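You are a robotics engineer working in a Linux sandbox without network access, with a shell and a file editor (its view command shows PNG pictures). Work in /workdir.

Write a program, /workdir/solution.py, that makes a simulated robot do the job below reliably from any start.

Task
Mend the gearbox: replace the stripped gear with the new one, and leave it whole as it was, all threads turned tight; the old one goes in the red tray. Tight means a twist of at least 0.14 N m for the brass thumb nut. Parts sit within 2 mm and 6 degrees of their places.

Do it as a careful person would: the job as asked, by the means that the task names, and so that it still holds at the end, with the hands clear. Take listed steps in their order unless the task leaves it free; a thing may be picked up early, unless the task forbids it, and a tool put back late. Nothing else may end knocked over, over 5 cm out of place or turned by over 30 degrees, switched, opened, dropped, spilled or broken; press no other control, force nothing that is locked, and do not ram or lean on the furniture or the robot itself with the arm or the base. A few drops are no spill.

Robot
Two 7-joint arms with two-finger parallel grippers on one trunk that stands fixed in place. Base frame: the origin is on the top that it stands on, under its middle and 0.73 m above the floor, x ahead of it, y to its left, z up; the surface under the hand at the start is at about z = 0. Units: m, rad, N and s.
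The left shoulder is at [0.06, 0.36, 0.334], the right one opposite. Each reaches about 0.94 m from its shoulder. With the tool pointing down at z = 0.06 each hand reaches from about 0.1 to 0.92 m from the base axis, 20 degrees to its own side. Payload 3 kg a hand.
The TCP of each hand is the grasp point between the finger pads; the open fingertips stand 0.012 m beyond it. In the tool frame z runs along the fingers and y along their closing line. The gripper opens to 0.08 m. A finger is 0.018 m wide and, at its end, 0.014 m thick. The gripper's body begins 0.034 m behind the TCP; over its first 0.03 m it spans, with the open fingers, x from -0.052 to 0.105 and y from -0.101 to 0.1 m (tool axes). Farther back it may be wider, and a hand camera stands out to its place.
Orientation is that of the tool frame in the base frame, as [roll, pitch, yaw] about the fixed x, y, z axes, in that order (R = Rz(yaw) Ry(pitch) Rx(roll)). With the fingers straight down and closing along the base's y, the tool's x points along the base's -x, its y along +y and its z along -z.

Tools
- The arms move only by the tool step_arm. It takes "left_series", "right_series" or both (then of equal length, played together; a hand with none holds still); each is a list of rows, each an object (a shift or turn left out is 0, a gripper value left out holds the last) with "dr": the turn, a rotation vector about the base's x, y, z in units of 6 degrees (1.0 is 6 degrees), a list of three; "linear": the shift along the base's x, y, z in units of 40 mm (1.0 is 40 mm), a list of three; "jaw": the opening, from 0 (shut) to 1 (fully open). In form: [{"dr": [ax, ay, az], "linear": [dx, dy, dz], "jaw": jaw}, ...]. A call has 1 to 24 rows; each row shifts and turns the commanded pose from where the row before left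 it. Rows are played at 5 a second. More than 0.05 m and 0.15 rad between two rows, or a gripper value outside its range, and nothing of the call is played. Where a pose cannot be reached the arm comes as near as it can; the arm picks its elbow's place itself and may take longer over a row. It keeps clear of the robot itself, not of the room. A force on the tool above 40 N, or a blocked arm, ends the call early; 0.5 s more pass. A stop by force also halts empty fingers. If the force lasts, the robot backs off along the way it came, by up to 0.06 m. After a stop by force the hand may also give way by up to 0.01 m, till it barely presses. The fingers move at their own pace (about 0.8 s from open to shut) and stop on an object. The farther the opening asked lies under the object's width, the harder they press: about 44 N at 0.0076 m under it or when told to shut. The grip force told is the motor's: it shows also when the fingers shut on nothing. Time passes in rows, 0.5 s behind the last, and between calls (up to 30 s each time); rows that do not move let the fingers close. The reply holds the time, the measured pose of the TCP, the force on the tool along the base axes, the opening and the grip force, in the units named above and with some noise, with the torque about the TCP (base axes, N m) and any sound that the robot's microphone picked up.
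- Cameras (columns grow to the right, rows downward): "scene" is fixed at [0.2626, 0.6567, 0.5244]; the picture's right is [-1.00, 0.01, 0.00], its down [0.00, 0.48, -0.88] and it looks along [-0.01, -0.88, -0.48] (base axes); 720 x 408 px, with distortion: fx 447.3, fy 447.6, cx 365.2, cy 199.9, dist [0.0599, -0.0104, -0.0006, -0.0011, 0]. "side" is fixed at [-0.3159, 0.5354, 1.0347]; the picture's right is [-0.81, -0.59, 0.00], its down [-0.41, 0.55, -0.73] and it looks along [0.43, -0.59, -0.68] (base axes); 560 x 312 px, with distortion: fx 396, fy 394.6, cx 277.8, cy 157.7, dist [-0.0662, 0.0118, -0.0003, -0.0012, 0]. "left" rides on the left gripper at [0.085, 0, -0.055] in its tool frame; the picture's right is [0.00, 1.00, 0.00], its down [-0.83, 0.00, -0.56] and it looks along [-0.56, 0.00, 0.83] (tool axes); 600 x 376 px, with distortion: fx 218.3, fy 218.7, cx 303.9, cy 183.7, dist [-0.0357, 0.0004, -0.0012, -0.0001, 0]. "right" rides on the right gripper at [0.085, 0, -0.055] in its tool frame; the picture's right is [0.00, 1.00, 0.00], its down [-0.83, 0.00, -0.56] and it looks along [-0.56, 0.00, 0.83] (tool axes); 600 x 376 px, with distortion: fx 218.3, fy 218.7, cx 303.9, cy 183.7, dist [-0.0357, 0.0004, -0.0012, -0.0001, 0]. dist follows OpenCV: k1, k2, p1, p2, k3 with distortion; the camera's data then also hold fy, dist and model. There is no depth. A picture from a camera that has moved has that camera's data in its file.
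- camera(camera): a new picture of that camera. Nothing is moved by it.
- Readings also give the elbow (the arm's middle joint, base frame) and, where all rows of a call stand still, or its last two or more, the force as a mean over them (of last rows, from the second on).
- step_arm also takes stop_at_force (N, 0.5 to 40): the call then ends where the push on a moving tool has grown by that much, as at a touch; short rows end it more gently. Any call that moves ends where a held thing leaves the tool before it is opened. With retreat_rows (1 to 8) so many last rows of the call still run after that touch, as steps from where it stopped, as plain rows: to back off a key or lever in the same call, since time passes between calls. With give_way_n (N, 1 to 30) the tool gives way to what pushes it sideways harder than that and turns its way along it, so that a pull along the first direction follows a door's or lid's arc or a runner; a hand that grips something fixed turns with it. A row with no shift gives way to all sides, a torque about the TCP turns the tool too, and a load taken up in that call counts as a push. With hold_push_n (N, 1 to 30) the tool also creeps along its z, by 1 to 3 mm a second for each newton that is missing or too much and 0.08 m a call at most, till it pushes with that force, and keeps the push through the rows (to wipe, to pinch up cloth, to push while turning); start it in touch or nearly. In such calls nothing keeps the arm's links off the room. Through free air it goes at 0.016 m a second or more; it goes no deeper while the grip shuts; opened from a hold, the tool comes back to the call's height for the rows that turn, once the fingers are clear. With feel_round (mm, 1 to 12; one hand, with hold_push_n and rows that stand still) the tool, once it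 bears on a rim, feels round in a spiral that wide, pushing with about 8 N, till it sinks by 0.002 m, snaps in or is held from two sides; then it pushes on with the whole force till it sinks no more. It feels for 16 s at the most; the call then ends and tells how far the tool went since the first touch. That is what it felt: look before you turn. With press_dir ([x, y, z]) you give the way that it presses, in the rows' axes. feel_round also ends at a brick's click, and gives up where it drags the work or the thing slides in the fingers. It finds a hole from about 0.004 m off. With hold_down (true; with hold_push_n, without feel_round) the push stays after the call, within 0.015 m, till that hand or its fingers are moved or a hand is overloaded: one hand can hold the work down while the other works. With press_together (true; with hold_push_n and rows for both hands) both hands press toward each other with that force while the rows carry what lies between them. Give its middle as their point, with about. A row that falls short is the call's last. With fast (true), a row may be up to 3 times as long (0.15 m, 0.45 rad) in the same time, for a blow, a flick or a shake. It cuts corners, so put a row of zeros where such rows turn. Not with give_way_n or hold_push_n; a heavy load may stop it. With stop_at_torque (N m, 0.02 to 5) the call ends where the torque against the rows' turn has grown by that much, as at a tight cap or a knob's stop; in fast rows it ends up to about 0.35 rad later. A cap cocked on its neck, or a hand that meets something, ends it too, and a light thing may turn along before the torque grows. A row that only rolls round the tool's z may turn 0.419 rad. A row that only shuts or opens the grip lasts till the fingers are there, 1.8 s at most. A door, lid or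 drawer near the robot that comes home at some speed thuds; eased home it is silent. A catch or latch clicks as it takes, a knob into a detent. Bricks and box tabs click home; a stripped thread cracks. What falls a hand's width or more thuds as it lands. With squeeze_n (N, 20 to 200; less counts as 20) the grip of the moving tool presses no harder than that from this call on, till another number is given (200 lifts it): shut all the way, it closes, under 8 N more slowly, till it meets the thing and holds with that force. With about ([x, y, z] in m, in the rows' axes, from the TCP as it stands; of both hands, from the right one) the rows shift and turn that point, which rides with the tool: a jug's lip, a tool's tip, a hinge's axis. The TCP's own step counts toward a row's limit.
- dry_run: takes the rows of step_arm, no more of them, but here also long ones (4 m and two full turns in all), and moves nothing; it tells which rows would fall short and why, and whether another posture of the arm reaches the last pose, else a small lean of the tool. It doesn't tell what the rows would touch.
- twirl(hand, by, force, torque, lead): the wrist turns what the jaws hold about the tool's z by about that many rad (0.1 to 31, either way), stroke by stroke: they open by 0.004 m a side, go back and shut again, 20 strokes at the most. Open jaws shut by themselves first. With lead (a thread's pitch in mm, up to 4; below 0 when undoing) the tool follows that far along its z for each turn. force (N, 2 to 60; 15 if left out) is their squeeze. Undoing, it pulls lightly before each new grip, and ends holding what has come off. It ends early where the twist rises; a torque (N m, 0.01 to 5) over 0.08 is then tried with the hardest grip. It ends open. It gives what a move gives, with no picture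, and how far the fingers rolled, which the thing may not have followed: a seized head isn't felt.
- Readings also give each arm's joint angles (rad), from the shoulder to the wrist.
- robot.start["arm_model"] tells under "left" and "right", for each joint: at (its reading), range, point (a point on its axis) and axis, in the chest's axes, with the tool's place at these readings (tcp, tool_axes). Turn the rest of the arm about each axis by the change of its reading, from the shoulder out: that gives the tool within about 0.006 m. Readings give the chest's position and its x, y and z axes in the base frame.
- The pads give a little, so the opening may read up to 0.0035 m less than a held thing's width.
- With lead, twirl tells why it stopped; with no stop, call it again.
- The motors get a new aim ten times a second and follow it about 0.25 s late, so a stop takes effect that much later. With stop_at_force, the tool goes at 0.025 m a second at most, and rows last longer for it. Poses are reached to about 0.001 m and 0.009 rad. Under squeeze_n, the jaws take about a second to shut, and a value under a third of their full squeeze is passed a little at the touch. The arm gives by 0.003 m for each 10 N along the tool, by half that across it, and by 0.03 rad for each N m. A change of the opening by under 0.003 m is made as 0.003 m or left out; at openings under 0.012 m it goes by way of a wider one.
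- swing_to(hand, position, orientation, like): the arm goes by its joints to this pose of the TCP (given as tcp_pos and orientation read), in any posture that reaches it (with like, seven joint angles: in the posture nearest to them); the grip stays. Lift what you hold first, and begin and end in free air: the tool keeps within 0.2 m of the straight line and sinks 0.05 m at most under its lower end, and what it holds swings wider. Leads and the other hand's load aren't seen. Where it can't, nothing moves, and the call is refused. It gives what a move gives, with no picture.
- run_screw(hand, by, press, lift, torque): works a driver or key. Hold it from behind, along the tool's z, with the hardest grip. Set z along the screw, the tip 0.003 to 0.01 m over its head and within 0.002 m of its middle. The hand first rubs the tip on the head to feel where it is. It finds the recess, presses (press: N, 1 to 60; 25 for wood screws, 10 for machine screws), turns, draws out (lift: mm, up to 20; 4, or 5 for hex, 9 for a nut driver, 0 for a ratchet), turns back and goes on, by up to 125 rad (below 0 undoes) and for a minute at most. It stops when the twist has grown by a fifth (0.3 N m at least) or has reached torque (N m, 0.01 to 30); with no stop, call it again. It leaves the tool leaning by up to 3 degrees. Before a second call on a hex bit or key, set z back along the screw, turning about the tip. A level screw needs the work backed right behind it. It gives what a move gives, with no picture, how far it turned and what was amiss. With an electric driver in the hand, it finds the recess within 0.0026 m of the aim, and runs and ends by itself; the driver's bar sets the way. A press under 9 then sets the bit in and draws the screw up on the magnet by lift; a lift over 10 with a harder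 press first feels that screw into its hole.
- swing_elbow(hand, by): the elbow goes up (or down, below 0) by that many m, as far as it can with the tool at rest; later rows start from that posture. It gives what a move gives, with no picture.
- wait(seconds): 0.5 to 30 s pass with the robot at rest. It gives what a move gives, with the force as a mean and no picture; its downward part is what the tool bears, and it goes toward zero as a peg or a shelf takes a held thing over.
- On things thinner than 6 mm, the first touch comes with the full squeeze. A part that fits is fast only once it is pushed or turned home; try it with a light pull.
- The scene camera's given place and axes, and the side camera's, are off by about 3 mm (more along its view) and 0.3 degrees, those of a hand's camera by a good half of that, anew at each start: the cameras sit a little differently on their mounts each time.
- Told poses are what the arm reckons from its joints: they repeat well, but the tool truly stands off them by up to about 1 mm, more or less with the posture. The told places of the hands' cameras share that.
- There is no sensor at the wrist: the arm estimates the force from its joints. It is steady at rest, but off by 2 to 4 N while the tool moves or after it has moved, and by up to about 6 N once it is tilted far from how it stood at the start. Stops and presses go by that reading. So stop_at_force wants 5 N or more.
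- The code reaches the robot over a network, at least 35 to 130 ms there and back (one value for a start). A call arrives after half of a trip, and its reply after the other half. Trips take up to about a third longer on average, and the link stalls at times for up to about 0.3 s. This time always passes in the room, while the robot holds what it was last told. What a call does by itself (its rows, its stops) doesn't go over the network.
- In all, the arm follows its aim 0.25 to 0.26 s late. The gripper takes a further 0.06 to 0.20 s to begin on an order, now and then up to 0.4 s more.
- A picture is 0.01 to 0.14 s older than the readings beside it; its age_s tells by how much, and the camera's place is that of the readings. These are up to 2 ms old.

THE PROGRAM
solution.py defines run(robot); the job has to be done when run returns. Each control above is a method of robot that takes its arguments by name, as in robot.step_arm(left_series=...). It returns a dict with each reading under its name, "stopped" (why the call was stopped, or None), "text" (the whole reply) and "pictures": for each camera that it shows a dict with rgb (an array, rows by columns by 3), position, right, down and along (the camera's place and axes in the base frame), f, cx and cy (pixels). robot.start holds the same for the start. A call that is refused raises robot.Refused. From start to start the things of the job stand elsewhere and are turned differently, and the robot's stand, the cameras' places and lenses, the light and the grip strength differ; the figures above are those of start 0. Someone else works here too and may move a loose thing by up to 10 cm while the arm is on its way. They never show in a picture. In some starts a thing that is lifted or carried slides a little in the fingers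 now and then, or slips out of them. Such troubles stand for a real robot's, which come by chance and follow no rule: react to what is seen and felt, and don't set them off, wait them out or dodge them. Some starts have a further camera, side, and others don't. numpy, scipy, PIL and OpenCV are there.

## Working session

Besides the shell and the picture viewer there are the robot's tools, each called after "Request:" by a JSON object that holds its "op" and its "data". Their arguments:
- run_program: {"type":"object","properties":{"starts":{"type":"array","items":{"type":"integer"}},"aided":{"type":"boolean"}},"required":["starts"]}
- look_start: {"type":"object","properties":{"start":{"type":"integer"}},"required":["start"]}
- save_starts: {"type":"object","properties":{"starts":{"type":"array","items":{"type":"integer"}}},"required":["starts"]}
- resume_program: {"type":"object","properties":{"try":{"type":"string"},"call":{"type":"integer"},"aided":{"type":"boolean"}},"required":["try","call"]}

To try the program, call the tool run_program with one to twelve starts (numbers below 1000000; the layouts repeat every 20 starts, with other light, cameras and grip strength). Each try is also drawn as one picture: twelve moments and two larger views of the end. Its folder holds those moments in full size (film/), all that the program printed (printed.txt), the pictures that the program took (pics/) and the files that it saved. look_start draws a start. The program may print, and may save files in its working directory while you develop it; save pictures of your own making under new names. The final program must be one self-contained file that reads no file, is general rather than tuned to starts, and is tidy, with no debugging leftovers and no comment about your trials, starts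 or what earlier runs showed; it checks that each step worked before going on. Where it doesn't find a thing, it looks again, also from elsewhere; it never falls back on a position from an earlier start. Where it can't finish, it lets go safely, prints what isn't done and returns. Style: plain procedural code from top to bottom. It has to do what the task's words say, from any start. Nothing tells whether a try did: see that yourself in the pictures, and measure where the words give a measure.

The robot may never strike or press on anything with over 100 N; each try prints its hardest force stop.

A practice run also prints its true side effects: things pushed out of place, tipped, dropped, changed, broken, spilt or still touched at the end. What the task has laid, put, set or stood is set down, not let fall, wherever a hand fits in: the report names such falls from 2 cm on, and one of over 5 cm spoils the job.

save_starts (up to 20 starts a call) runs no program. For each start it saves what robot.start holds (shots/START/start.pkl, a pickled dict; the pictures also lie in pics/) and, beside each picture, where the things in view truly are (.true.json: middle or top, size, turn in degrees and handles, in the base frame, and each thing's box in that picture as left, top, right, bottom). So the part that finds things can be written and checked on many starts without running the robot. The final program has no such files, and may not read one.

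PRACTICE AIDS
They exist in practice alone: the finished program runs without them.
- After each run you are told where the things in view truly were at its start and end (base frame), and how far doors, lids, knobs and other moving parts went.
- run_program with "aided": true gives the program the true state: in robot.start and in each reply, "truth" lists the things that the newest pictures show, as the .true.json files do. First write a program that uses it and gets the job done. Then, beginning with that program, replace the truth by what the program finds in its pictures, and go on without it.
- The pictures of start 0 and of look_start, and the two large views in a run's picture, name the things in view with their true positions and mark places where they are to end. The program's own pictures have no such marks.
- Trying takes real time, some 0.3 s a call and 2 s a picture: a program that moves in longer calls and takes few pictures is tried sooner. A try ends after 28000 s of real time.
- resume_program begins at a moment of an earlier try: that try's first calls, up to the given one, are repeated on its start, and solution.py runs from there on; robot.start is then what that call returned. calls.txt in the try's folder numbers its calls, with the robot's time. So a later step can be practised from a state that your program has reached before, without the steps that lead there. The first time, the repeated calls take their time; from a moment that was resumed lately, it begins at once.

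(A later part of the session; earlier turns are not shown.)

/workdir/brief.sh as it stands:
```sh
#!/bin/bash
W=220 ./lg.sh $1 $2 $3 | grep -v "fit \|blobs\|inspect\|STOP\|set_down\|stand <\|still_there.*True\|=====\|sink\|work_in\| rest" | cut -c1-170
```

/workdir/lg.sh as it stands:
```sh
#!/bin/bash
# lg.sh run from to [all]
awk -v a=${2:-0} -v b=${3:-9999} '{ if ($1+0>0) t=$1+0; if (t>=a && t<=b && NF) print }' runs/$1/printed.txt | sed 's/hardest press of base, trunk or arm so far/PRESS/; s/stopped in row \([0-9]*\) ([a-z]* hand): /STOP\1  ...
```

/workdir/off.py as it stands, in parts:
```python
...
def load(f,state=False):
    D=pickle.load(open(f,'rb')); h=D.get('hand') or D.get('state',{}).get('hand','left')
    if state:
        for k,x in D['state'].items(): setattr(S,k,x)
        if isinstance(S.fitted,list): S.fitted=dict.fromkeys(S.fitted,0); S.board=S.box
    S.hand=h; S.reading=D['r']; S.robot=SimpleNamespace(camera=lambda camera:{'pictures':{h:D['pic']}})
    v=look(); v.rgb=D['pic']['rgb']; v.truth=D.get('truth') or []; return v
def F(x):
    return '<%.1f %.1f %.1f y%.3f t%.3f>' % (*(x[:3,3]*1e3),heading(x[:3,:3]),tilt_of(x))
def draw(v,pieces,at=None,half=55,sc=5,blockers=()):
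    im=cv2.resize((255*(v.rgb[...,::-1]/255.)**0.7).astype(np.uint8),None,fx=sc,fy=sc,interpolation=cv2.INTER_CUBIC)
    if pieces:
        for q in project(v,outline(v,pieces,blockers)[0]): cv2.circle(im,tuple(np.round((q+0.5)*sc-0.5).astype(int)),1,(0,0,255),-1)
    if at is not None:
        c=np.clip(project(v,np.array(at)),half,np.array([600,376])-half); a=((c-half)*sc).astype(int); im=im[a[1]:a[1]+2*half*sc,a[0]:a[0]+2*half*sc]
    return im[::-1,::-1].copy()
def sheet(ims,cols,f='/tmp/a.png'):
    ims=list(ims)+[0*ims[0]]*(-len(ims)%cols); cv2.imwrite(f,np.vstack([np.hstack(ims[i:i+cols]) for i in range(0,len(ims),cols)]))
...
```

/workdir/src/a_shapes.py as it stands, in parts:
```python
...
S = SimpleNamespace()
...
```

Request:
{"op": "run_program", "data": {"starts": [21,22,24,26,28,29,31,33], "aided": true}}

```text
start 21: the program ran to its end; ended at 853 s after 564 calls; force stops 0; side effects: none; picture: runs/034_start21/film.png
truly, at the start (base frame, m): gear middle [0.152, -0.224, 0.016], turned 31.0 degrees; gearbox lid middle [0.263, -0.064, 0.076], turned -90.0 degrees; brass thumb nut middle [0.309, -0.041, 0.076], turned -90.0 degrees; brass thumb nut middle [0.217, -0.093, 0.076], turned -90.0 degrees; swing knob middle [0.253, -0.053, 0.104], turned -90.0 degrees; scrap top [0.263, 0.202, 0.013], turned -90.0 degrees; blue shorts middle [0.502, 0.333, 0.033], its own corners (two of the hem, then the upper outer ends) [[0.554, 0.324, 0.001], [0.549, 0.441, 0.001], [0.441, 0.456, 0.003], [0.414, 0.306, 0.003]], the middle of its top edge [0.485, 0.411, 0.001], 18% lying open; gearbox leaflet middle [0.501, -0.069, 0.133], turned -97.0 degrees; yellow t-shirt middle [0.479, -0.453, 0.035], its own corners (two of the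 hem, then the upper outer ends) [[0.56, -0.457, 0.002], [0.484, -0.476, 0.001], [0.463, -0.355, 0.001], [0.54, -0.526, 0.003]], the middle of its top edge [0.388, -0.4, 0.002], 17% lying open; red tray middle [0.263, 0.202, 0.02], turned -90.0 degrees; motor on its stand middle [0.26, 0.001, 0.061], turned -90.0 degrees; repair board middle [0.263, -0.058, 0.005], turned -90.0 degrees
truly, at the end (base frame, m): gear middle [0.25, -0.052, 0.067], turned 172.0 degrees; gearbox lid middle [0.259, -0.063, 0.076], turned -91.0 degrees; brass thumb nut middle [0.306, -0.041, 0.076], turned -107.0 degrees; brass thumb nut middle [0.213, -0.091, 0.076], turned 155.0 degrees; swing knob middle [0.25, -0.052, 0.104], turned -91.0 degrees; stripped gear middle [0.263, 0.198, 0.029], turned 32.0 degrees; scrap top [0.262, 0.202, 0.013], turned -90.0 degrees
 108.2 y-1.161 t0.002v> lag 6.4 F [-5.7, 9.8, 19.2] M 0.09 w 19.7 34.3 heard: snap
 847.4  look 66 <249.0 -50.7 142.6 y-1.161 t0.002v> w 37.8  lid[259, -63, 76] y-91.0 t0 knob[250, -52, 104] y-91.0 t0
 847.4  check_seated knob #66
 847.4 .   fit <249.2 -51.8 90.6 y-0.018 t0.000> -> (<249.1 -51.9 90.3 y-0.018 t0.053> 0.9692) 
The gearbox is mended, and the old gear is in the red tray.
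 847.4  ===== <lambda>
 847.4  ===== w
 847.4  rest
 851.0 . swing True [0.789, -0.122, 0.353, 2.524, 0.065, 0.733, -0.072] -> [0.686, -0.457, 0.024, 2.541, 0.014, 1.059, 0.7]
 853.1 . swing True [0.686, -0.457, 0.024, 2.541, 0.014, 1.059, 0.7] -> [-0.065, -0.332, 0.049, 1.836, 0.017, 1.641, -0.017]

start 22: the program ran to its end; ended at 753 s after 507 calls; force stops 0; side effects: none; picture: runs/034_start22/film.png
truly, at the start (base frame, m): gear middle [0.225, -0.21, 0.025], turned 159.0 degrees; gearbox lid middle [0.263, -0.114, 0.076], turned -90.0 degrees; brass thumb nut middle [0.309, -0.091, 0.076], turned -90.0 degrees; brass thumb nut middle [0.217, -0.143, 0.076], turned -90.0 degrees; swing knob middle [0.253, -0.103, 0.104], turned -90.0 degrees; scrap top [0.263, 0.152, 0.013], turned -90.0 degrees; gearbox leaflet middle [0.521, -0.081, 0.133], turned -89.0 degrees; yellow t-shirt middle [0.479, -0.503, 0.035], its own corners (two of the hem, then the upper outer ends) [[0.56, -0.507, 0.002], [0.484, -0.526, 0.001], [0.463, -0.405, 0.001], [0.54, -0.576, 0.003]], the middle of its top edge [0.388, -0.45, 0.002], 17% lying open; motor on its stand middle [0.26, -0.049, 0.061], turned -90.0 degrees; repair board middle [0.263, -0.108, 0.005], turned -90.0 degrees; blue shorts middle [0.502, 0.283, 0.033], its own corners (two of the hem, then the upper outer ends) [[0.554, 0.274, 0.001], [0.549, 0.391, 0.001], [0.441, 0.406, 0.003], [0.414, 0.256, 0.003]], the middle of its top edge [0.485, 0.361, 0.001], 18% lying open; red tray middle [0.263, 0.152, 0.02], turned -90.0 degrees
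truly, at the end (base frame, m): gear middle [0.251, -0.102, 0.067], turned 140.0 degrees; gearbox lid middle [0.261, -0.113, 0.076], turned -90.0 degrees; brass thumb nut middle [0.307, -0.09, 0.076], turned 167.0 degrees; brass thumb nut middle [0.215, -0.142, 0.076], turned 154.0 degrees; swing knob middle [0.251, -0.102, 0.104], turned -91.0 degrees; stripped gear middle [0.265, 0.15, 0.029], turned 28.0 degrees; scrap top [0.262, 0.152, 0.013], turned -90.0 degrees
9.0 y-0.964 t0.010v> lag 8.3 F [-3.1, 8.5, 22.3] M 0.09 w 19.8 35.1 heard: snap
 747.1  look 55 <251.9 -101.4 143.7 y-0.964 t0.011v> w 37.8  lid[261, -113, 76] y-90.0 t0 knob[251, -102, 104] y-91.0 t0
 747.1  check_seated knob #55
 747.1 .   fit <251.2 -102.0 91.3 y-0.003 t0.000> -> (<251.3 -102.3 91.1 y-0.003 t0.037> 0.8059) 
The gearbox is mended, and the old gear is in the red tray.
 747.1  ===== <lambda>
 747.1  ===== w
 747.1  rest
 750.3 . swing True [1.047, 0.012, 0.129, 2.375, 0.0, 0.742, 0.213] -> [0.696, -0.466, 0.016, 2.548, 0.01, 1.052, 0.705]
 752.5 . swing True [0.696, -0.466, 0.016, 2.548, 0.01, 1.052, 0.705] -> [-0.065, -0.333, 0.051, 1.836, 0.017, 1.639, -0.014]

start 24: the program ran to its end; ended at 804 s after 536 calls; force stops 0; side effects: none; picture: runs/034_start24/film.png
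truly, at the start (base frame, m): gear middle [0.198, -0.236, 0.025], turned 136.0 degrees; gearbox lid middle [0.263, -0.064, 0.076], turned -90.0 degrees; brass thumb nut middle [0.309, -0.041, 0.076], turned -90.0 degrees; brass thumb nut middle [0.217, -0.093, 0.076], turned -90.0 degrees; swing knob middle [0.253, -0.053, 0.104], turned -90.0 degrees; scrap top [0.263, 0.202, 0.013], turned -90.0 degrees; yellow t-shirt middle [0.479, -0.453, 0.035], its own corners (two of the hem, then the upper outer ends) [[0.56, -0.458, 0.002], [0.484, -0.476, 0.001], [0.463, -0.355, 0.001], [0.54, -0.526, 0.003]], the middle of its top edge [0.387, -0.4, 0.002], 17% lying open; gearbox leaflet middle [0.509, -0.065, 0.133], turned -93.0 degrees; blue shorts middle [0.502, 0.333, 0.033], its own corners (two of the hem, then the upper outer ends) [[0.554, 0.324, 0.001], [0.549, 0.441, 0.001], [0.441, 0.455, 0.003], [0.414, 0.306, 0.003]], the middle of its top edge [0.486, 0.411, 0.001], 18% lying open
truly, at the end (base frame, m): gear middle [0.254, -0.056, 0.067], turned -170.0 degrees; gearbox lid middle [0.264, -0.066, 0.076], turned -90.0 degrees; brass thumb nut middle [0.309, -0.043, 0.076], turned -100.0 degrees; brass thumb nut middle [0.217, -0.095, 0.076], turned -128.0 degrees; swing knob middle [0.253, -0.055, 0.104], turned -91.0 degrees; stripped gear middle [0.267, 0.198, 0.029], turned 37.0 degrees; scrap top [0.264, 0.201, 0.013], turned -90.0 degrees
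 109.2 y-1.147 t0.005v> lag 9.3 F [-2.7, 8.9, 24.8] M 0.0 w 19.2 43.1 heard: snap
 798.0  look 60 <253.2 -54.8 144.4 y-1.147 t0.008v> w 38.5  lid[264, -66, 76] y-90.0 t0 knob[253, -55, 104] y-91.0 t0
 798.0  check_seated knob #60
 798.0 .   fit <253.7 -56.1 90.7 y-0.002 t0.000> -> (<253.6 -56.1 90.4 y-0.002 t0.034> 0.7656) 
The gearbox is mended, and the old gear is in the red tray.
 798.0  ===== <lambda>
 798.0  ===== w
 798.0  rest
 801.5 . swing True [0.993, -0.101, 0.141, 2.51, 0.026, 0.726, -0.033] -> [0.67, -0.457, 0.038, 2.541, 0.021, 1.061, 0.696]
 803.6 . swing True [0.67, -0.457, 0.038, 2.541, 0.021, 1.061, 0.696] -> [-0.068, -0.333, 0.054, 1.836, 0.016, 1.641, -0.017]

start 26: the program ran to its end; ended at 759 s after 497 calls; force stops 0; side effects: none; picture: runs/034_start26/film.png
truly, at the start (base frame, m): gear middle [0.298, -0.208, 0.025], turned -139.0 degrees; gearbox lid middle [0.263, 0.036, 0.076], turned -90.0 degrees; brass thumb nut middle [0.309, 0.059, 0.076], turned -90.0 degrees; brass thumb nut middle [0.217, 0.007, 0.076], turned -90.0 degrees; swing knob middle [0.253, 0.047, 0.104], turned -90.0 degrees; scrap top [0.263, 0.302, 0.013], turned -90.0 degrees; blue shorts middle [0.502, 0.433, 0.033], its own corners (two of the hem, then the upper outer ends) [[0.554, 0.424, 0.001], [0.549, 0.541, 0.001], [0.441, 0.555, 0.003], [0.414, 0.406, 0.003]], the middle of its top edge [0.486, 0.511, 0.001], 18% lying open; gearbox leaflet middle [0.517, 0.083, 0.133], turned -93.0 degrees; yellow t-shirt middle [0.479, -0.353, 0.035], its own corners (two of the hem, then the upper outer ends) [[0.56, -0.358, 0.002], [0.484, -0.376, 0.001], [0.463, -0.255, 0.001], [0.54, -0.426, 0.003]], the middle of its top edge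 [0.387, -0.3, 0.002], 17% lying open; motor on its stand middle [0.26, 0.101, 0.061], turned -90.0 degrees; red tray middle [0.263, 0.302, 0.02], turned -90.0 degrees; repair board middle [0.263, 0.042, 0.005], turned -90.0 degrees
truly, at the end (base frame, m): gear middle [0.255, 0.048, 0.067], turned -80.0 degrees; gearbox lid middle [0.265, 0.037, 0.076], turned -90.0 degrees; brass thumb nut middle [0.311, 0.06, 0.076], turned -110.0 degrees; brass thumb nut middle [0.219, 0.008, 0.076], turned 167.0 degrees; swing knob middle [0.255, 0.048, 0.104], turned -90.0 degrees; stripped gear middle [0.262, 0.307, 0.029], turned 39.0 degrees; scrap top [0.264, 0.303, 0.013], turned -90.0 degrees
 48.0 109.0 y-1.059 t0.003v> lag 4.8 F [-6.2, 3.3, 15.0] M -0.03 w 19.5 39.8 heard: snap
 753.4  look 55 <254.1 48.4 144.0 y-1.060 t0.006v> w 38.6  lid[265, 37, 76] y-90.0 t0 knob[255, 48, 104] y-90.0 t0
 753.4  check_seated knob #55
 753.4 .   fit <254.6 48.1 90.9 y0.001 t0.000> -> (<254.4 47.9 90.4 y0.001 t0.055> 0.9692) 
The gearbox is mended, and the old gear is in the red tray.
 753.4  ===== <lambda>
 753.4  ===== w
 753.4  rest
 757.0 . swing True [0.941, -0.374, 0.08, 2.786, 0.037, 0.728, -0.07] -> [0.654, -0.461, 0.054, 2.545, 0.031, 1.056, 0.693]
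 759.2 . swing True [0.654, -0.461, 0.054, 2.545, 0.031, 1.056, 0.693] -> [-0.075, -0.335, 0.058, 1.84, 0.023, 1.637, -0.017]

start 28: the program ran to its end; ended at 800 s after 528 calls; force stops 0; side effects: none; picture: runs/034_start28/film.png
truly, at the start (base frame, m): gear middle [0.311, -0.269, 0.025], turned -21.0 degrees; gearbox lid middle [0.263, -0.064, 0.076], turned -90.0 degrees; brass thumb nut middle [0.309, -0.041, 0.076], turned -90.0 degrees; brass thumb nut middle [0.217, -0.093, 0.076], turned -90.0 degrees; swing knob middle [0.253, -0.053, 0.104], turned -90.0 degrees; scrap top [0.263, 0.202, 0.013], turned -90.0 degrees; gearbox leaflet middle [0.502, -0.026, 0.133], turned -93.0 degrees; yellow t-shirt middle [0.479, -0.453, 0.035], its own corners (two of the hem, then the upper outer ends) [[0.56, -0.458, 0.002], [0.484, -0.476, 0.001], [0.463, -0.355, 0.001], [0.54, -0.526, 0.003]], the middle of its top edge [0.387, -0.4, 0.002], 17% lying open; blue shorts middle [0.502, 0.333, 0.033], its own corners (two of the hem, then the upper outer ends) [[0.554, 0.324, 0.001], [0.549, 0.441, 0.001], [0.441, 0.455, 0.003], [0.414, 0.306, 0.003]], the middle of its top edge [0.486, 0.411, 0.001], 18% lying open; motor on its stand middle [0.26, 0.001, 0.061], turned -90.0 degrees; red tray middle [0.263, 0.202, 0.02], turned -90.0 degrees; repair board middle [0.263, -0.058, 0.005], turned -90.0 degrees
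truly, at the end (base frame, m): gear middle [0.253, -0.052, 0.067], turned -46.0 degrees; gearbox lid middle [0.263, -0.063, 0.076], turned -91.0 degrees; brass thumb nut middle [0.309, -0.04, 0.076], turned 169.0 degrees; brass thumb nut middle [0.217, -0.092, 0.076], turned 67.0 degrees; swing knob middle [0.253, -0.052, 0.104], turned -91.0 degrees; stripped gear middle [0.265, 0.197, 0.029], turned 39.0 degrees; scrap top [0.264, 0.203, 0.013], turned -90.0 degrees
9.1 y-1.150 t0.003v> lag 7.1 F [-4.5, 2.9, 18.3] M -0.05 w 19.2 38.1 heard: snap
 794.6  look 57 <252.2 -51.1 143.9 y-1.150 t0.002v> w 38.4  lid[263, -63, 76] y-91.0 t0 knob[253, -52, 104] y-91.0 t0
 794.6  check_seated knob #57
 794.6 .   fit <253.5 -51.4 90.9 y-0.004 t0.000> -> (<253.1 -51.5 90.4 y-0.004 t0.047> 0.8948) 
The gearbox is mended, and the old gear is in the red tray.
 794.6  ===== <lambda>
 794.6  ===== w
 794.6  rest
 798.1 . swing True [1.005, -0.112, 0.127, 2.519, 0.019, 0.731, -0.031] -> [0.681, -0.459, 0.03, 2.543, 0.017, 1.059, 0.702]
 800.1 . swing True [0.681, -0.459, 0.03, 2.543, 0.017, 1.059, 0.702] -> [-0.066, -0.333, 0.051, 1.838, 0.017, 1.639, -0.017]

start 29: the program ran to its end; ended at 799 s after 502 calls; force stops 0; side effects: none; picture: runs/034_start29/film.png
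truly, at the start (base frame, m): gear middle [0.227, -0.273, 0.025], turned 123.0 degrees; gearbox lid middle [0.263, -0.064, 0.076], turned -90.0 degrees; brass thumb nut middle [0.309, -0.041, 0.076], turned -90.0 degrees; brass thumb nut middle [0.217, -0.093, 0.076], turned -90.0 degrees; swing knob middle [0.253, -0.053, 0.104], turned -90.0 degrees; scrap top [0.263, 0.202, 0.013], turned -90.0 degrees; yellow t-shirt middle [0.479, -0.453, 0.035], its own corners (two of the hem, then the upper outer ends) [[0.56, -0.457, 0.002], [0.484, -0.476, 0.001], [0.463, -0.355, 0.001], [0.54, -0.526, 0.003]], the middle of its top edge [0.388, -0.4, 0.002], 17% lying open; gearbox leaflet middle [0.503, -0.048, 0.133], turned -96.0 degrees; blue shorts middle [0.502, 0.333, 0.033], its own corners (two of the hem, then the upper outer ends) [[0.554, 0.324, 0.001], [0.549, 0.441, 0.001], [0.441, 0.456, 0.003], [0.414, 0.306, 0.003]], the middle of its top edge [0.485, 0.411, 0.001], 18% lying open; motor on its stand middle [0.26, 0.001, 0.061], turned -90.0 degrees; red tray middle [0.263, 0.202, 0.02], turned -90.0 degrees
truly, at the end (base frame, m): gear middle [0.251, -0.053, 0.067], turned -176.0 degrees; gearbox lid middle [0.261, -0.065, 0.076], turned -90.0 degrees; brass thumb nut middle [0.307, -0.042, 0.076], turned -103.0 degrees; brass thumb nut middle [0.214, -0.093, 0.076], turned -64.0 degrees; swing knob middle [0.251, -0.054, 0.104], turned -91.0 degrees; stripped gear middle [0.262, 0.198, 0.029], turned 38.0 degrees; scrap top [0.263, 0.201, 0.013], turned -90.0 degrees
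9.0 y-0.997 t0.009v> lag 3.6 F [-3.2, 5.5, 11.7] M -0.07 w 19.4 43.8 heard: snap
 793.2  look 55 <250.9 -52.7 144.0 y-0.997 t0.009v> w 38.4  lid[261, -65, 76] y-90.0 t0 knob[251, -54, 104] y-91.0 t0
 793.2  check_seated knob #55
 793.2 .   fit <250.9 -54.1 90.7 y-0.014 t0.000> -> (<251.0 -54.1 90.5 y-0.014 t0.033> 0.9183) 
The gearbox is mended, and the old gear is in the red tray.
 793.2  ===== <lambda>
 793.2  ===== w
 793.2  rest
 796.7 . swing True [1.236, -0.113, -0.101, 2.522, -0.01, 0.723, 0.147] -> [0.686, -0.459, 0.026, 2.543, 0.014, 1.056, 0.705]
 798.8 . swing True [0.686, -0.459, 0.026, 2.543, 0.014, 1.056, 0.705] -> [-0.07, -0.335, 0.054, 1.84, 0.019, 1.634, -0.019]

start 31: the program ran to its end; ended at 798 s after 536 calls; force stops 0; side effects: none; picture: runs/034_start31/film.png
truly, at the start (base frame, m): gear middle [0.324, -0.302, 0.025], turned -53.0 degrees; gearbox lid middle [0.263, -0.064, 0.076], turned -90.0 degrees; brass thumb nut middle [0.309, -0.041, 0.076], turned -90.0 degrees; brass thumb nut middle [0.217, -0.093, 0.076], turned -90.0 degrees; swing knob middle [0.253, -0.053, 0.104], turned -90.0 degrees; scrap top [0.263, 0.202, 0.013], turned -90.0 degrees; gearbox leaflet middle [0.488, -0.069, 0.133], turned -90.0 degrees; yellow t-shirt middle [0.479, -0.453, 0.035], its own corners (two of the hem, then the upper outer ends) [[0.56, -0.458, 0.002], [0.484, -0.476, 0.001], [0.463, -0.355, 0.001], [0.54, -0.526, 0.003]], the middle of its top edge [0.387, -0.4, 0.002], 17% lying open; blue shorts middle [0.502, 0.333, 0.033], its own corners (two of the hem, then the upper outer ends) [[0.554, 0.324, 0.001], [0.549, 0.441, 0.001], [0.441, 0.455, 0.003], [0.414, 0.306, 0.003]], the middle of its top edge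 [0.486, 0.411, 0.001], 18% lying open
truly, at the end (base frame, m): gear middle [0.254, -0.052, 0.067], turned -86.0 degrees; gearbox lid middle [0.265, -0.064, 0.076], turned -90.0 degrees; brass thumb nut middle [0.31, -0.04, 0.076], turned -96.0 degrees; brass thumb nut middle [0.218, -0.092, 0.076], turned 71.0 degrees; swing knob middle [0.254, -0.052, 0.104], turned -18.0 degrees; stripped gear middle [0.264, 0.198, 0.029], turned 39.0 degrees; scrap top [0.264, 0.203, 0.013], turned -90.0 degrees
09.3 y-1.037 t0.007v> lag 6.8 F [-3.2, 7.3, 21.8] M 0.09 w 18.9 44.5 heard: snap
 792.3  look 63 <254.2 -51.8 143.8 y-1.037 t0.009v> w 37.8  lid[265, -64, 76] y-90.0 t0 knob[254, -52, 104] y-18.0 t0
 792.3  check_seated knob #63
 792.3 .   fit <254.7 -51.5 91.0 y-0.002 t0.000> -> (<254.7 -51.9 91.1 y-0.002 t0.051> 0.9231) 
The gearbox is mended, and the old gear is in the red tray.
 792.3  ===== <lambda>
 792.3  ===== w
 792.3  rest
 795.6 . swing True [0.71, -0.119, 0.424, 2.519, 0.073, 0.724, 0.042] -> [0.684, -0.463, 0.028, 2.546, 0.014, 1.054, 0.702]
 797.7 . swing True [0.684, -0.463, 0.028, 2.546, 0.014, 1.054, 0.702] -> [-0.068, -0.337, 0.052, 1.841, 0.019, 1.632, -0.016]

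start 33: the program ran to its end; ended at 736 s after 498 calls; force stops 0; side effects: none; picture: runs/034_start33/film.png
truly, at the start (base frame, m): gear middle [0.233, -0.178, 0.025], turned -141.0 degrees; gearbox lid middle [0.263, -0.064, 0.076], turned -90.0 degrees; brass thumb nut middle [0.309, -0.041, 0.076], turned -90.0 degrees; brass thumb nut middle [0.217, -0.093, 0.076], turned -90.0 degrees; swing knob middle [0.253, -0.053, 0.104], turned -90.0 degrees; scrap top [0.263, 0.202, 0.013], turned -90.0 degrees; gearbox leaflet middle [0.483, -0.122, 0.133], turned -92.0 degrees; yellow t-shirt middle [0.479, -0.453, 0.035], its own corners (two of the hem, then the upper outer ends) [[0.56, -0.458, 0.002], [0.484, -0.476, 0.001], [0.463, -0.355, 0.001], [0.54, -0.526, 0.003]], the middle of its top edge [0.387, -0.4, 0.002], 17% lying open; motor on its stand middle [0.26, 0.001, 0.061], turned -90.0 degrees; blue shorts middle [0.502, 0.333, 0.033], its own corners (two of the hem, then the upper outer ends) [[0.554, 0.324, 0.001], [0.549, 0.441, 0.001], [0.441, 0.455, 0.003], [0.414, 0.306, 0.003]], the middle of its top edge [0.486, 0.411, 0.001], 18% lying open; red tray middle [0.263, 0.202, 0.02], turned -90.0 degrees
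truly, at the end (base frame, m): gear middle [0.253, -0.052, 0.067], turned -74.0 degrees; gearbox lid middle [0.263, -0.063, 0.076], turned -90.0 degrees; brass thumb nut middle [0.309, -0.04, 0.076], turned -39.0 degrees; brass thumb nut middle [0.217, -0.092, 0.076], turned 156.0 degrees; swing knob middle [0.253, -0.052, 0.104], turned -90.0 degrees; stripped gear middle [0.262, 0.198, 0.029], turned 33.0 degrees; scrap top [0.263, 0.203, 0.013], turned -90.0 degrees
9.0 y-1.065 t0.005v> lag 6.4 F [-2.2, 6.0, 17.6] M -0.02 w 19.4 35.5 heard: snap
 730.4  look 55 <251.8 -50.8 144.2 y-1.065 t0.007v> w 38.4  lid[263, -63, 76] y-90.0 t0 knob[253, -52, 104] y-90.0 t0
 730.4  check_seated knob #55
 730.4 .   fit <252.8 -51.5 90.6 y-0.005 t0.000> -> (<252.9 -51.6 90.4 y-0.005 t0.047> 0.9231) 
The gearbox is mended, and the old gear is in the red tray.
 730.4  ===== <lambda>
 730.4  ===== w
 730.4  rest
 733.8 . swing True [0.661, -0.129, 0.476, 2.524, 0.086, 0.726, 0.007] -> [0.672, -0.461, 0.038, 2.543, 0.021, 1.059, 0.698]
 735.9 . swing True [0.672, -0.461, 0.038, 2.543, 0.021, 1.059, 0.698] -> [-0.073, -0.335, 0.058, 1.84, 0.017, 1.637, -0.021]
```

```bash
cd /workdir && cp -r src bak/src_034; cat sm.py | head -40; python3 sm.py 034 | cut -c1-330; grep -h "out of reach\|Setback" runs/034*/printed.txt | cut -c1-200
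```

```text
import sys,re,glob
for d in sorted(glob.glob('/workdir/runs/%s_*'%sys.argv[1])):
    if len(sys.argv)>2 and d.split('start')[-1] not in sys.argv[2:]: continue
    out=[]; t=0
    for l in open(d+'/printed.txt'):
        m=re.match(r'\s*(\d+\.\d)',l)
        if m: t=float(m.group(1))
        if '=====' in l:
            w=l.split('=====')[1].split()
            if len(w)>1: out.append('\n %d %s:'%(t,' '.join(w).replace('lay_aside','off').replace('put_on','on')))
        elif 'Setback' in l or 'Not done' in l or 'Error' in l: out.append('[%d %s]'%(t,l.strip().replace('Setback: ','')))
        elif 'sink ->' in l: out.append('%.1f'%(1e3*float(l.split('->')[1].split()[0])))
        elif 'feel_for_pin' in l: out.append('feel')
        elif 'tighten ->' in l: out.append('T' if 'True' in l else 'F')
        elif 'passed its limit' in l: out.append('(%d STOP %s)'%(t,re.search(r'limit at (\d+)',l).group(1)))
        elif 'leant' in l or 'blocked' in l: out.append('(%d leant)'%t)
        elif 'heard' in l: out.append('"%s"'%l.split('heard:')[1].strip()[:20])
        elif 'held_squarely' in l and 'False' in l: out.append('(%d askew)'%t)
        elif 'still_there' in l and 'False' in l: out.append('(%d %s gone)'%(t,l.split('still_there ')[1].split(' #')[0]))
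        elif re.search(r' search [a-z]',l) and t>20: out.append('search')
        elif re.search(r' inspect -> False',l): out.append('miss')
        elif re.search(r' swing False',l): out.append('noswing')
    s=' '.join(out); s=re.sub(r'\n \d+ [a-z_ ]+: (?=\n)','',s+' \n')
    print(d.split('/')[-1], s.replace('\n',' |'))
034_start21  | 4 get_bearings new gear: search miss miss  | 107 off knob: "pop"  | 411 on new gear: (435 askew) (441 askew) (452 new gear gone) search -3.3  | 519 on lid: 2.0 1.9 1.7 1.5 -0.2  | 567 on first nut: 2.3 feel -0.5 T  | 696 on second nut: -0.2 T  | 810 on knob: 1.4 "snap"  |
034_start22  | 4 get_bearings new gear: search  | 42 off knob: "pop"  | 372 on new gear: 0.0  | 429 on lid: -0.2  | 465 on first nut: 0.1 T  | 581 on second nut: 2.6 feel -0.1 T  | 710 on knob: 8.0 feel 1.4 "snap"  |
034_start24  | 4 get_bearings new gear: search  | 56 off knob: noswing "pop"  | 375 on new gear: (400 askew) (407 askew) -0.3  | 458 on lid: 0.0  | 495 on first nut: 2.7 feel 0.0 T  | 631 on second nut: -0.1 T  | 760 on knob: 1.4 "snap"  |
034_start26  | 4 get_bearings new gear: search  | 48 off knob: "pop"  | 376 on new gear: -0.3  | 432 on lid: -0.5  | 473 on first nut: 2.8 feel -0.2 T  | 599 on second nut: -0.1 T  | 717 on knob: 0.9 "snap"  |
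034_start28  | 46 off knob: "pop"  | 88 off first nut: (185 askew) (196 first nut gone) search  | 405 on new gear: -0.1  | 463 on lid: 1.4 1.2 1.0 1.0 -0.4  | 513 on first nut: 0.2 T  | 637 on second nut: -0.0 T  | 756 on knob: 0.7 "snap"  |
034_start29  | 4 get_bearings new gear: search  | 57 off knob: noswing "pop"  | 381 on new gear: -0.1  | 440 on lid: 0.3  | 487 on first nut: -0.1 T  | 613 on second nut: 2.8 feel -0.9 T  | 744 on knob: 9.0 feel 1.7 "snap"  |
034_start31  | 4 get_bearings new gear: search  | 53 off knob: "pop"  | 374 on new gear: 0.3  | 433 on lid: 0.0  | 471 on first nut: -0.1 T  | 585 on second nut: 2.9 feel 0.1 T  | 705 on knob: (710 knob gone) [710 the knob is not where it was seen.] search (739 askew) (745 askew) 9.8 feel 1.3 "snap"  |
034_start33  | 47 off knob: "pop"  | 363 on new gear: -0.1  | 418 on lid: 0.0  | 456 on first nut: -0.1 T  | 577 on second nut: 0.0 T  | 693 on knob: 1.3 "snap"  |
Setback: the knob is not where it was seen.
```

```bash
cd /workdir && W=200 ./lg.sh 034_start21 28 108 | grep -v "fit \|in_reach" | cut -c1-190; echo; ./brief.sh 034_start21 411 480 | grep -v in_reach; echo; W=220 ./lg.sh 034_start28 175 215 | grep -v in_reach | cut -c1-200
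```

```text
 40.9 .. look 7 <153.8 -222.0 85.3 y-1.795 t0.300v> w 79.9 gear[152, -224, 16] y31.0 t0
 42.1 .. look 8 <153.9 -221.9 85.5 y-1.795 t0.300v> w 79.9 gear[152, -224, 16] y31.0 t0
 42.1 .. blobs (#7 #8) new gear [153.3, -222.4, 14.8] -> ([148.0, -224.0, 8.0] [156.0, -196.0, 32.0] [156.0, -156.0, 104.0] [120.0, -296.0, 24.0] [112.0, -324.0, 8.0]) 
 42.1 .. recognise new gear [148.0, -224.0, 8.0] -> (<150.1 -232.1 -6.7 y0.004 t0.041> 1.195)
 42.1 .. recognise new gear [156.0, -196.0, 32.0] -> (<157.0 -197.5 46.6 y3.127 t0.033v> 0.7553)
 42.1 .. recognise new gear [156.0, -156.0, 104.0] -> (<153.6 -160.6 96.6 y0.014 t0.030> 0.7294)
 42.1 .. recognise new gear [120.0, -296.0, 24.0] -> (<116.2 -292.4 27.6 y-1.187 t1.211v> 0.649)
 42.1 .. recognise new gear [112.0, -324.0, 8.0] -> (<105.2 -313.7 13.2 y-0.759 t1.595> 0.6259)
 42.1 . inspect -> False cpu 10.6
 42.1 . inspect new gear [68.6, 271.9, 21.7]
 42.1 .. rest
 57.1 ... swing True [1.29, 0.171, 0.115, 2.257, 0.211, 0.447, -0.572] -> [0.695, -0.459, 0.017, 2.545, 0.01, 1.056, 0.707]
 59.3 ... swing True [0.695, -0.459, 0.017, 2.545, 0.01, 1.056, 0.707] -> [-0.065, -0.335, 0.051, 1.841, 0.017, 1.635, -0.017]
 59.3 .. calibrate
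 66.2 ... look 9 <253.4 -52.7 151.0 y-2.283 t0.006v> w 79.9 knob[253, -53, 104] y-90.0 t0
 67.7 ... look 10 <252.8 -52.8 150.5 y2.491 t0.002v> w 79.9 knob[253, -53, 104] y-90.0 t0
 69.2 ... look 11 <252.9 -53.1 150.2 y0.996 t0.004v> w 79.9 knob[253, -53, 104] y-90.0 t0
 70.7 ... look 12 <252.9 -52.6 150.2 y-0.508 t0.004v> w 79.9 knob[253, -53, 104] y-90.0 t0
 74.4 .. swing True [0.545, -0.314, 0.52, 2.827, 0.272, 0.602, 1.316] -> [0.967, -0.278, 0.049, 2.833, 0.023, 0.581, 1.494]
 74.4 . inspect -> False 
 74.4 . rest
 77.8 .. swing True [0.962, -0.393, 0.054, 2.803, 0.03, 0.726, 1.487] -> [0.675, -0.457, 0.037, 2.539, 0.017, 1.061, 0.698]
 80.0 .. swing True [0.675, -0.457, 0.037, 2.539, 0.017, 1.061, 0.698] -> [-0.068, -0.333, 0.054, 1.838, 0.016, 1.639, -0.017]
 83.1 . look 13 <359.4 -40.4 299.8 y-0.002 t0.447v> w 79.9 
 87.1 . swing True [0.305, -0.169, 0.6, 2.234, 0.11, 1.051, 0.846] -> [0.887, -0.138, 0.042, 2.234, 0.005, 1.047, 0.925]
 88.7 . look 14 <359.8 -140.4 299.5 y-0.003 t0.454v> w 79.9 
 88.7 . blobs (#13 #14) new gear None -> ([160.0, -216.0, 32.0] [368.0, -200.0, 112.0] [180.0, -196.0, 88.0] [124.0, -324.0, 16.0] [88.0, -264.0, 32.0]) 
 88.7 . recognise new gear [160.0, -216.0, 32.0] -> (<152.7 -223.4 1.9 y0.004 t0.014> 1.487)
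 88.7 . recognise new gear [368.0, -200.0, 112.0] -> (<374.5 -199.8 112.9 y3.141 t0.044v> 0.7211)
 88.7 . recognise new gear [180.0, -196.0, 88.0] -> (<178.3 -205.0 82.1 y-3.139 t0.040v> 0.7917)
 88.7 . recognise new gear [124.0, -324.0, 16.0] -> (<114.6 -324.3 0.6 y0.001 t0.024> 0.7)
 88.7 . recognise new gear [88.0, -264.0, 32.0] -> (<77.3 -276.3 31.3 y3.141 t0.008v> 0.7052)
 88.7 . inspect new gear [152.8, -223.3, 12.9]
 106.5 .. look 15 <152.4 -223.9 84.3 y-1.794 t0.298v> w 79.9 gear[152, -224, 16] y31.0 t0
 107.7 .. look 16 <152.4 -223.8 84.4 y-1.794 t0.298v> w 79.9 gear[152, -224, 16] y31.0 t0
 107.7 .. blobs (#15 #16) new gear [152.8, -223.3, 12.9] -> ([152.0, -220.0, 8.0] [160.0, -192.0, 32.0] [156.0, -156.0, 104.0] [124.0, -280.0, 32.0] [116.0, -316.0, 16.0]) 
 107.7 .. recognise new gear [152.0, -220.0, 8.0] -> (<151.5 -222.1 0.6 y0.025 t0.027> 1.436)
 107.7 .. recognise new gear [160.0, -192.0, 32.0] -> (<160.0 -196.1 48.6 y-3.133 t0.053v> 0.7928)
 107.7 .. recognise new gear [156.0, -156.0, 104.0] -> (<158.5 -170.8 102.8 y2.967 t1.255v> 0.7695)
 107.7 .. recognise new gear [124.0, -280.0, 32.0] -> (<121.0 -265.6 42.5 y-1.071 t1.872> 0.6486)
 107.7 .. recognise new gear [116.0, -316.0, 16.0] -> (<119.6 -309.3 26.0 y1.946 t1.252v> 0.637)
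 107.7 . inspect -> True cpu 10.2
 107.7 ===== lay_aside knob
 107.7 take_off knob left

 411.6 . look 32 <263.8 197.7 78.4 y-2.074 t0.003v> w 37.8 old[264, 198, 29] y32.0 t0
 411.6 pick new gear left
 419.3 ... swing True [0.705, 0.304, 0.539, 2.023, -0.201, 0.864, -2.852] -> [0.677, -0.459, 0.037, 2.543, 0.012, 1.058, 0.7]
 421.3 ... swing True [0.677, -0.459, 0.037, 2.543, 0.012, 1.058, 0.7] -> [-0.072, -0.339, 0.054, 1.845, 0.021, 1.634, -0.019]
 421.3 . choose_grasp new gear left -> <153.2 -222.6 28.4 y-2.199 t0.300v> 
 429.5 . look 33 <152.7 -223.1 88.0 y-2.200 t0.297v> w 38.1 gear[152, -224, 16] y31.0 t0
 433.2 . look 34 <152.4 -222.8 28.9 y-2.199 t0.297v> w 38.1 gear[152, -224, 16] y31.0 t0
 435.7 look 35 <152.4 -222.9 48.2 y-2.198 t0.297v> w 12.4 held new gear <152.0 -223.5 18.9 y0.025 t0.001> gear[152, -224, 36] y31.0 t0
 435.7 held_squarely #35 -> False 
 435.7 . choose_spot -> <291.8 -321.0 37.8 y-1.473 t0.302v> 
 441.9 . look 36 <291.5 -321.4 108.6 y-1.479 t0.300v> w 12.4 held new gear <291.8 -322.9 79.6 y0.744 t0.003> gear[292, -322, 96] y73.0 t0
 441.9 . held_squarely #36 -> False 
 452.0 .. look 37 <291.4 -321.2 75.7 y-1.472 t0.302v> w 37.5 gear[294, -323, 27] y73.0 t8
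 452.0 .. still_there new gear #37 -> False 
 452.0 .. search new gear
 458.6 .... look 38 <291.5 -322.1 85.2 y-1.227 t0.006v> w 79.9 gear[294, -323, 27] y73.0 t8
 464.0 .... look 39 <291.4 -322.2 85.6 y0.369 t0.003v> w 79.9 gear[294, -323, 27] y73.0 t8
 464.0 .... recognise new gear [288.0, -320.0, 24.0] -> (<291.8 -321.8 10.3 y-0.005 t0.111> 1.608)
 464.0 .... recognise new gear [368.0, -256.0, 32.0] -> (<384.3 -257.0 12.1 y-0.003 t0.060> 0.8028)
 464.0 .... recognise new gear [340.0, -248.0, 56.0] -> (<358.7 -228.1 44.5 y-1.756 t1.548> 0.9103)
 464.0 .... recognise new gear [244.0, -340.0, 80.0] -> (<243.0 -338.5 100.0 y-3.136 t0.016v> 0.5356)
 464.0 .... recognise new gear [244.0, -304.0, 120.0] -> (<249.8 -301.6 131.5 y-3.139 t0.034v> 0.8254)
 464.0 pick new gear left
 475.9 . choose_grasp new gear left -> <291.8 -321.8 39.6 y-2.029 t0.000v> 

 185.9 . look 13 <186.8 -173.8 94.5 y1.938 t0.006v> w 19.8 held first nut <186.9 -173.9 80.1 y-0.189 t0.001> nut[187, -174, 83] y-2.0 t0
 185.9 .. fit <186.9 -173.9 80.1 y-0.189 t0.001> -> (<186.8 -173.5 80.1 y-0.189 t0.005> 0.2617) 
 185.9 .. fit <186.9 -173.8 76.1 y-0.189 t0.001> -> (<187.1 -173.8 76.0 y-0.189 t0.005> 0.8163) 
 185.9 .. fit <186.9 -173.8 73.1 y-0.189 t0.001> -> (<187.0 -173.5 75.5 y-0.189 t0.012> 0.7755) 
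 185.9 . held_squarely #13 -> False 
 185.9 . stand <188.0 -172.4 23.4 y1.941 t0.004v>
 191.1 .. play 12 <187.9 -172.4 27.5 y1.936 t0.006v> lag 0.0 F [-1.5, -0.5, -0.1] M 0.03 w 19.8 38.8 STOP8 force
 192.2 .. play 7 <188.2 -172.3 27.4 y1.938 t0.006v> lag 0.0 F [-0.8, -0.6, -0.1] M -0.03 w 19.8 38.1 STOP3 force
 193.3 .. play 7 <188.1 -172.3 27.4 y1.938 t0.006v> lag 0.0 F [-0.9, -0.2, 0.0] M 0.02 w 19.8 38.0 STOP3 force
 196.3 .. look 14 <187.9 -172.6 62.0 y1.941 t0.007v> w 37.8 nut[188, -172, 16] y-1.0 t0
 196.3 ... fit <188.3 -172.3 4.9 y-0.186 t0.000> -> (<188.8 -173.7 4.8 y-0.187 t0.000> 0.3293) 
 196.3 .. still_there first nut #14 -> False 
 196.3 .. search first nut
 196.3 ... inspect first nut [188.3, -172.3, 4.9]
 202.6 .... look 15 <187.9 -172.3 85.0 y1.769 t0.002v> w 80.0 nut[188, -172, 16] y-1.0 t0
 207.1 .... look 16 <188.2 -172.9 124.7 y-1.316 t0.003v> w 80.0 
 207.1 .... blobs (#15 #16) first nut [188.3, -172.3, 4.9] -> ([188.0, -172.0, 24.0] [224.0, -84.0, 64.0]) 
 207.1 .... recognise first nut [188.0, -172.0, 24.0] -> (<188.6 -171.7 9.4 y-0.004 t0.016> 1.612)
 207.1 .... recognise first nut [224.0, -84.0, 64.0] -> (<217.7 -92.2 68.7 y-0.001 t0.008> 1.288)
 207.1 ... inspect -> True cpu 3.6
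 207.1 ===== lay_aside second nut
 207.1 take_off second nut left
```

```bash
cd /workdir && python3 - <<'E'
exec(open('off.py').read())
ims=[]
for n in (36,37,38,39):
    v=load('runs/034_start21/v%03d.pkl'%n,True); ims.append(draw(v,[],at=[0.292,-0.322,0.015],half=75,sc=3))
    if n==36: print({k:F(T) for k,T in S.loose.items()}); print([(t['name'],t.get('centre'),t.get('yaw')) for t in v.truth if 'centre' in t and t['centre'][1]<-0.12 and t['centre'][0]<0.4])
sheet(ims,2)
E
W=220 ./lg.sh 034_start21 435 452 all| grep -v "in_reach\|fit" | cut -c1-200
```

```text
{'knob': '<321.8 -188.4 8.5 y0.802 t0.000>', 'first nut': '<247.1 -173.3 8.4 y-0.091 t0.000>', 'second nut': '<337.0 -262.7 8.5 y-1.903 t0.000>', 'lid': '<261.5 -263.0 8.7 y-1.544 t0.000>', 'old gear': '<264.8 198.7 13.1 y2.109 t0.000>'}
[('gear', [0.292, -0.322, 0.096], 73.0), ('gearbox lid', [0.251, -0.273, 0.02], -178.0), ('brass thumb nut', [0.248, -0.173, 0.016], 5.0), ('brass thumb nut', [0.337, -0.263, 0.016], 159.0), ('swing knob', [0.322, -0.188, 0.022], -44.0)]
 435.7 look 35 <152.4 -222.9 48.2 y-2.198 t0.297v> w 12.4 held new gear <152.0 -223.5 18.9 y0.025 t0.001> gear[152, -224, 36] y31.0 t0
 435.7 held_squarely #35 -> False 
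 435.7 set_down
 435.7 . choose_spot -> <291.8 -321.0 37.8 y-1.473 t0.302v> 
 441.9 . look 36 <291.5 -321.4 108.6 y-1.479 t0.300v> w 12.4 held new gear <291.8 -322.9 79.6 y0.744 t0.003> gear[292, -322, 96] y73.0 t0
 441.9 . held_squarely #36 -> False 
 441.9 . still_there second nut #36 -> True 
 441.9 . stand <291.8 -321.0 37.8 y-1.473 t0.302v>
 444.7 .. play 3 <291.4 -321.1 57.8 y-1.479 t0.299v> lag -0.0 F [-3.0, -0.1, -0.6] M 0.23 w 12.4 33.7
 447.0 .. play 12 <291.8 -321.5 40.6 y-1.479 t0.299v> lag 0.0 F [-2.1, 0.1, 1.5] M 0.07 w 12.4 33.9 STOP9 force
 448.1 .. play 6 <292.1 -321.7 40.5 y-1.474 t0.298v> lag 0.0 F [-2.2, -1.3, 0.4] M 0.04 w 12.4 33.7 STOP3 force
 449.3 .. play 6 <292.0 -321.4 40.6 y-1.472 t0.302v> lag 0.0 F [-2.9, -2.4, 1.3] M 0.05 w 12.4 34.3 STOP3 force
 450.1 .. play 1 <291.9 -321.4 40.6 y-1.472 t0.302v> lag 0.0 F [-3.0, -2.4, 1.2] M 0.08 w 12.4 33.1
 451.0 .. play 1 <291.9 -321.4 40.4 y-1.472 t0.302v> lag -0.2 F [-3.0, -2.4, 0.9] M 0.03 w 37.5 0.1
 452.0 .. play 2 <291.4 -321.2 75.7 y-1.472 t0.302v> lag 0.1 F [-1.4, 0.7, -0.3] M -0.16 w 37.5 0.1
 452.0 .. look 37 <291.4 -321.2 75.7 y-1.472 t0.302v> w 37.5 gear[294, -323, 27] y73.0 t8
 452.0 .. still_there new gear #37 -> False 
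 452.0 .. search new gear
 452.0 ... inspect new gear [292.0, -322.3, 8.6]
```

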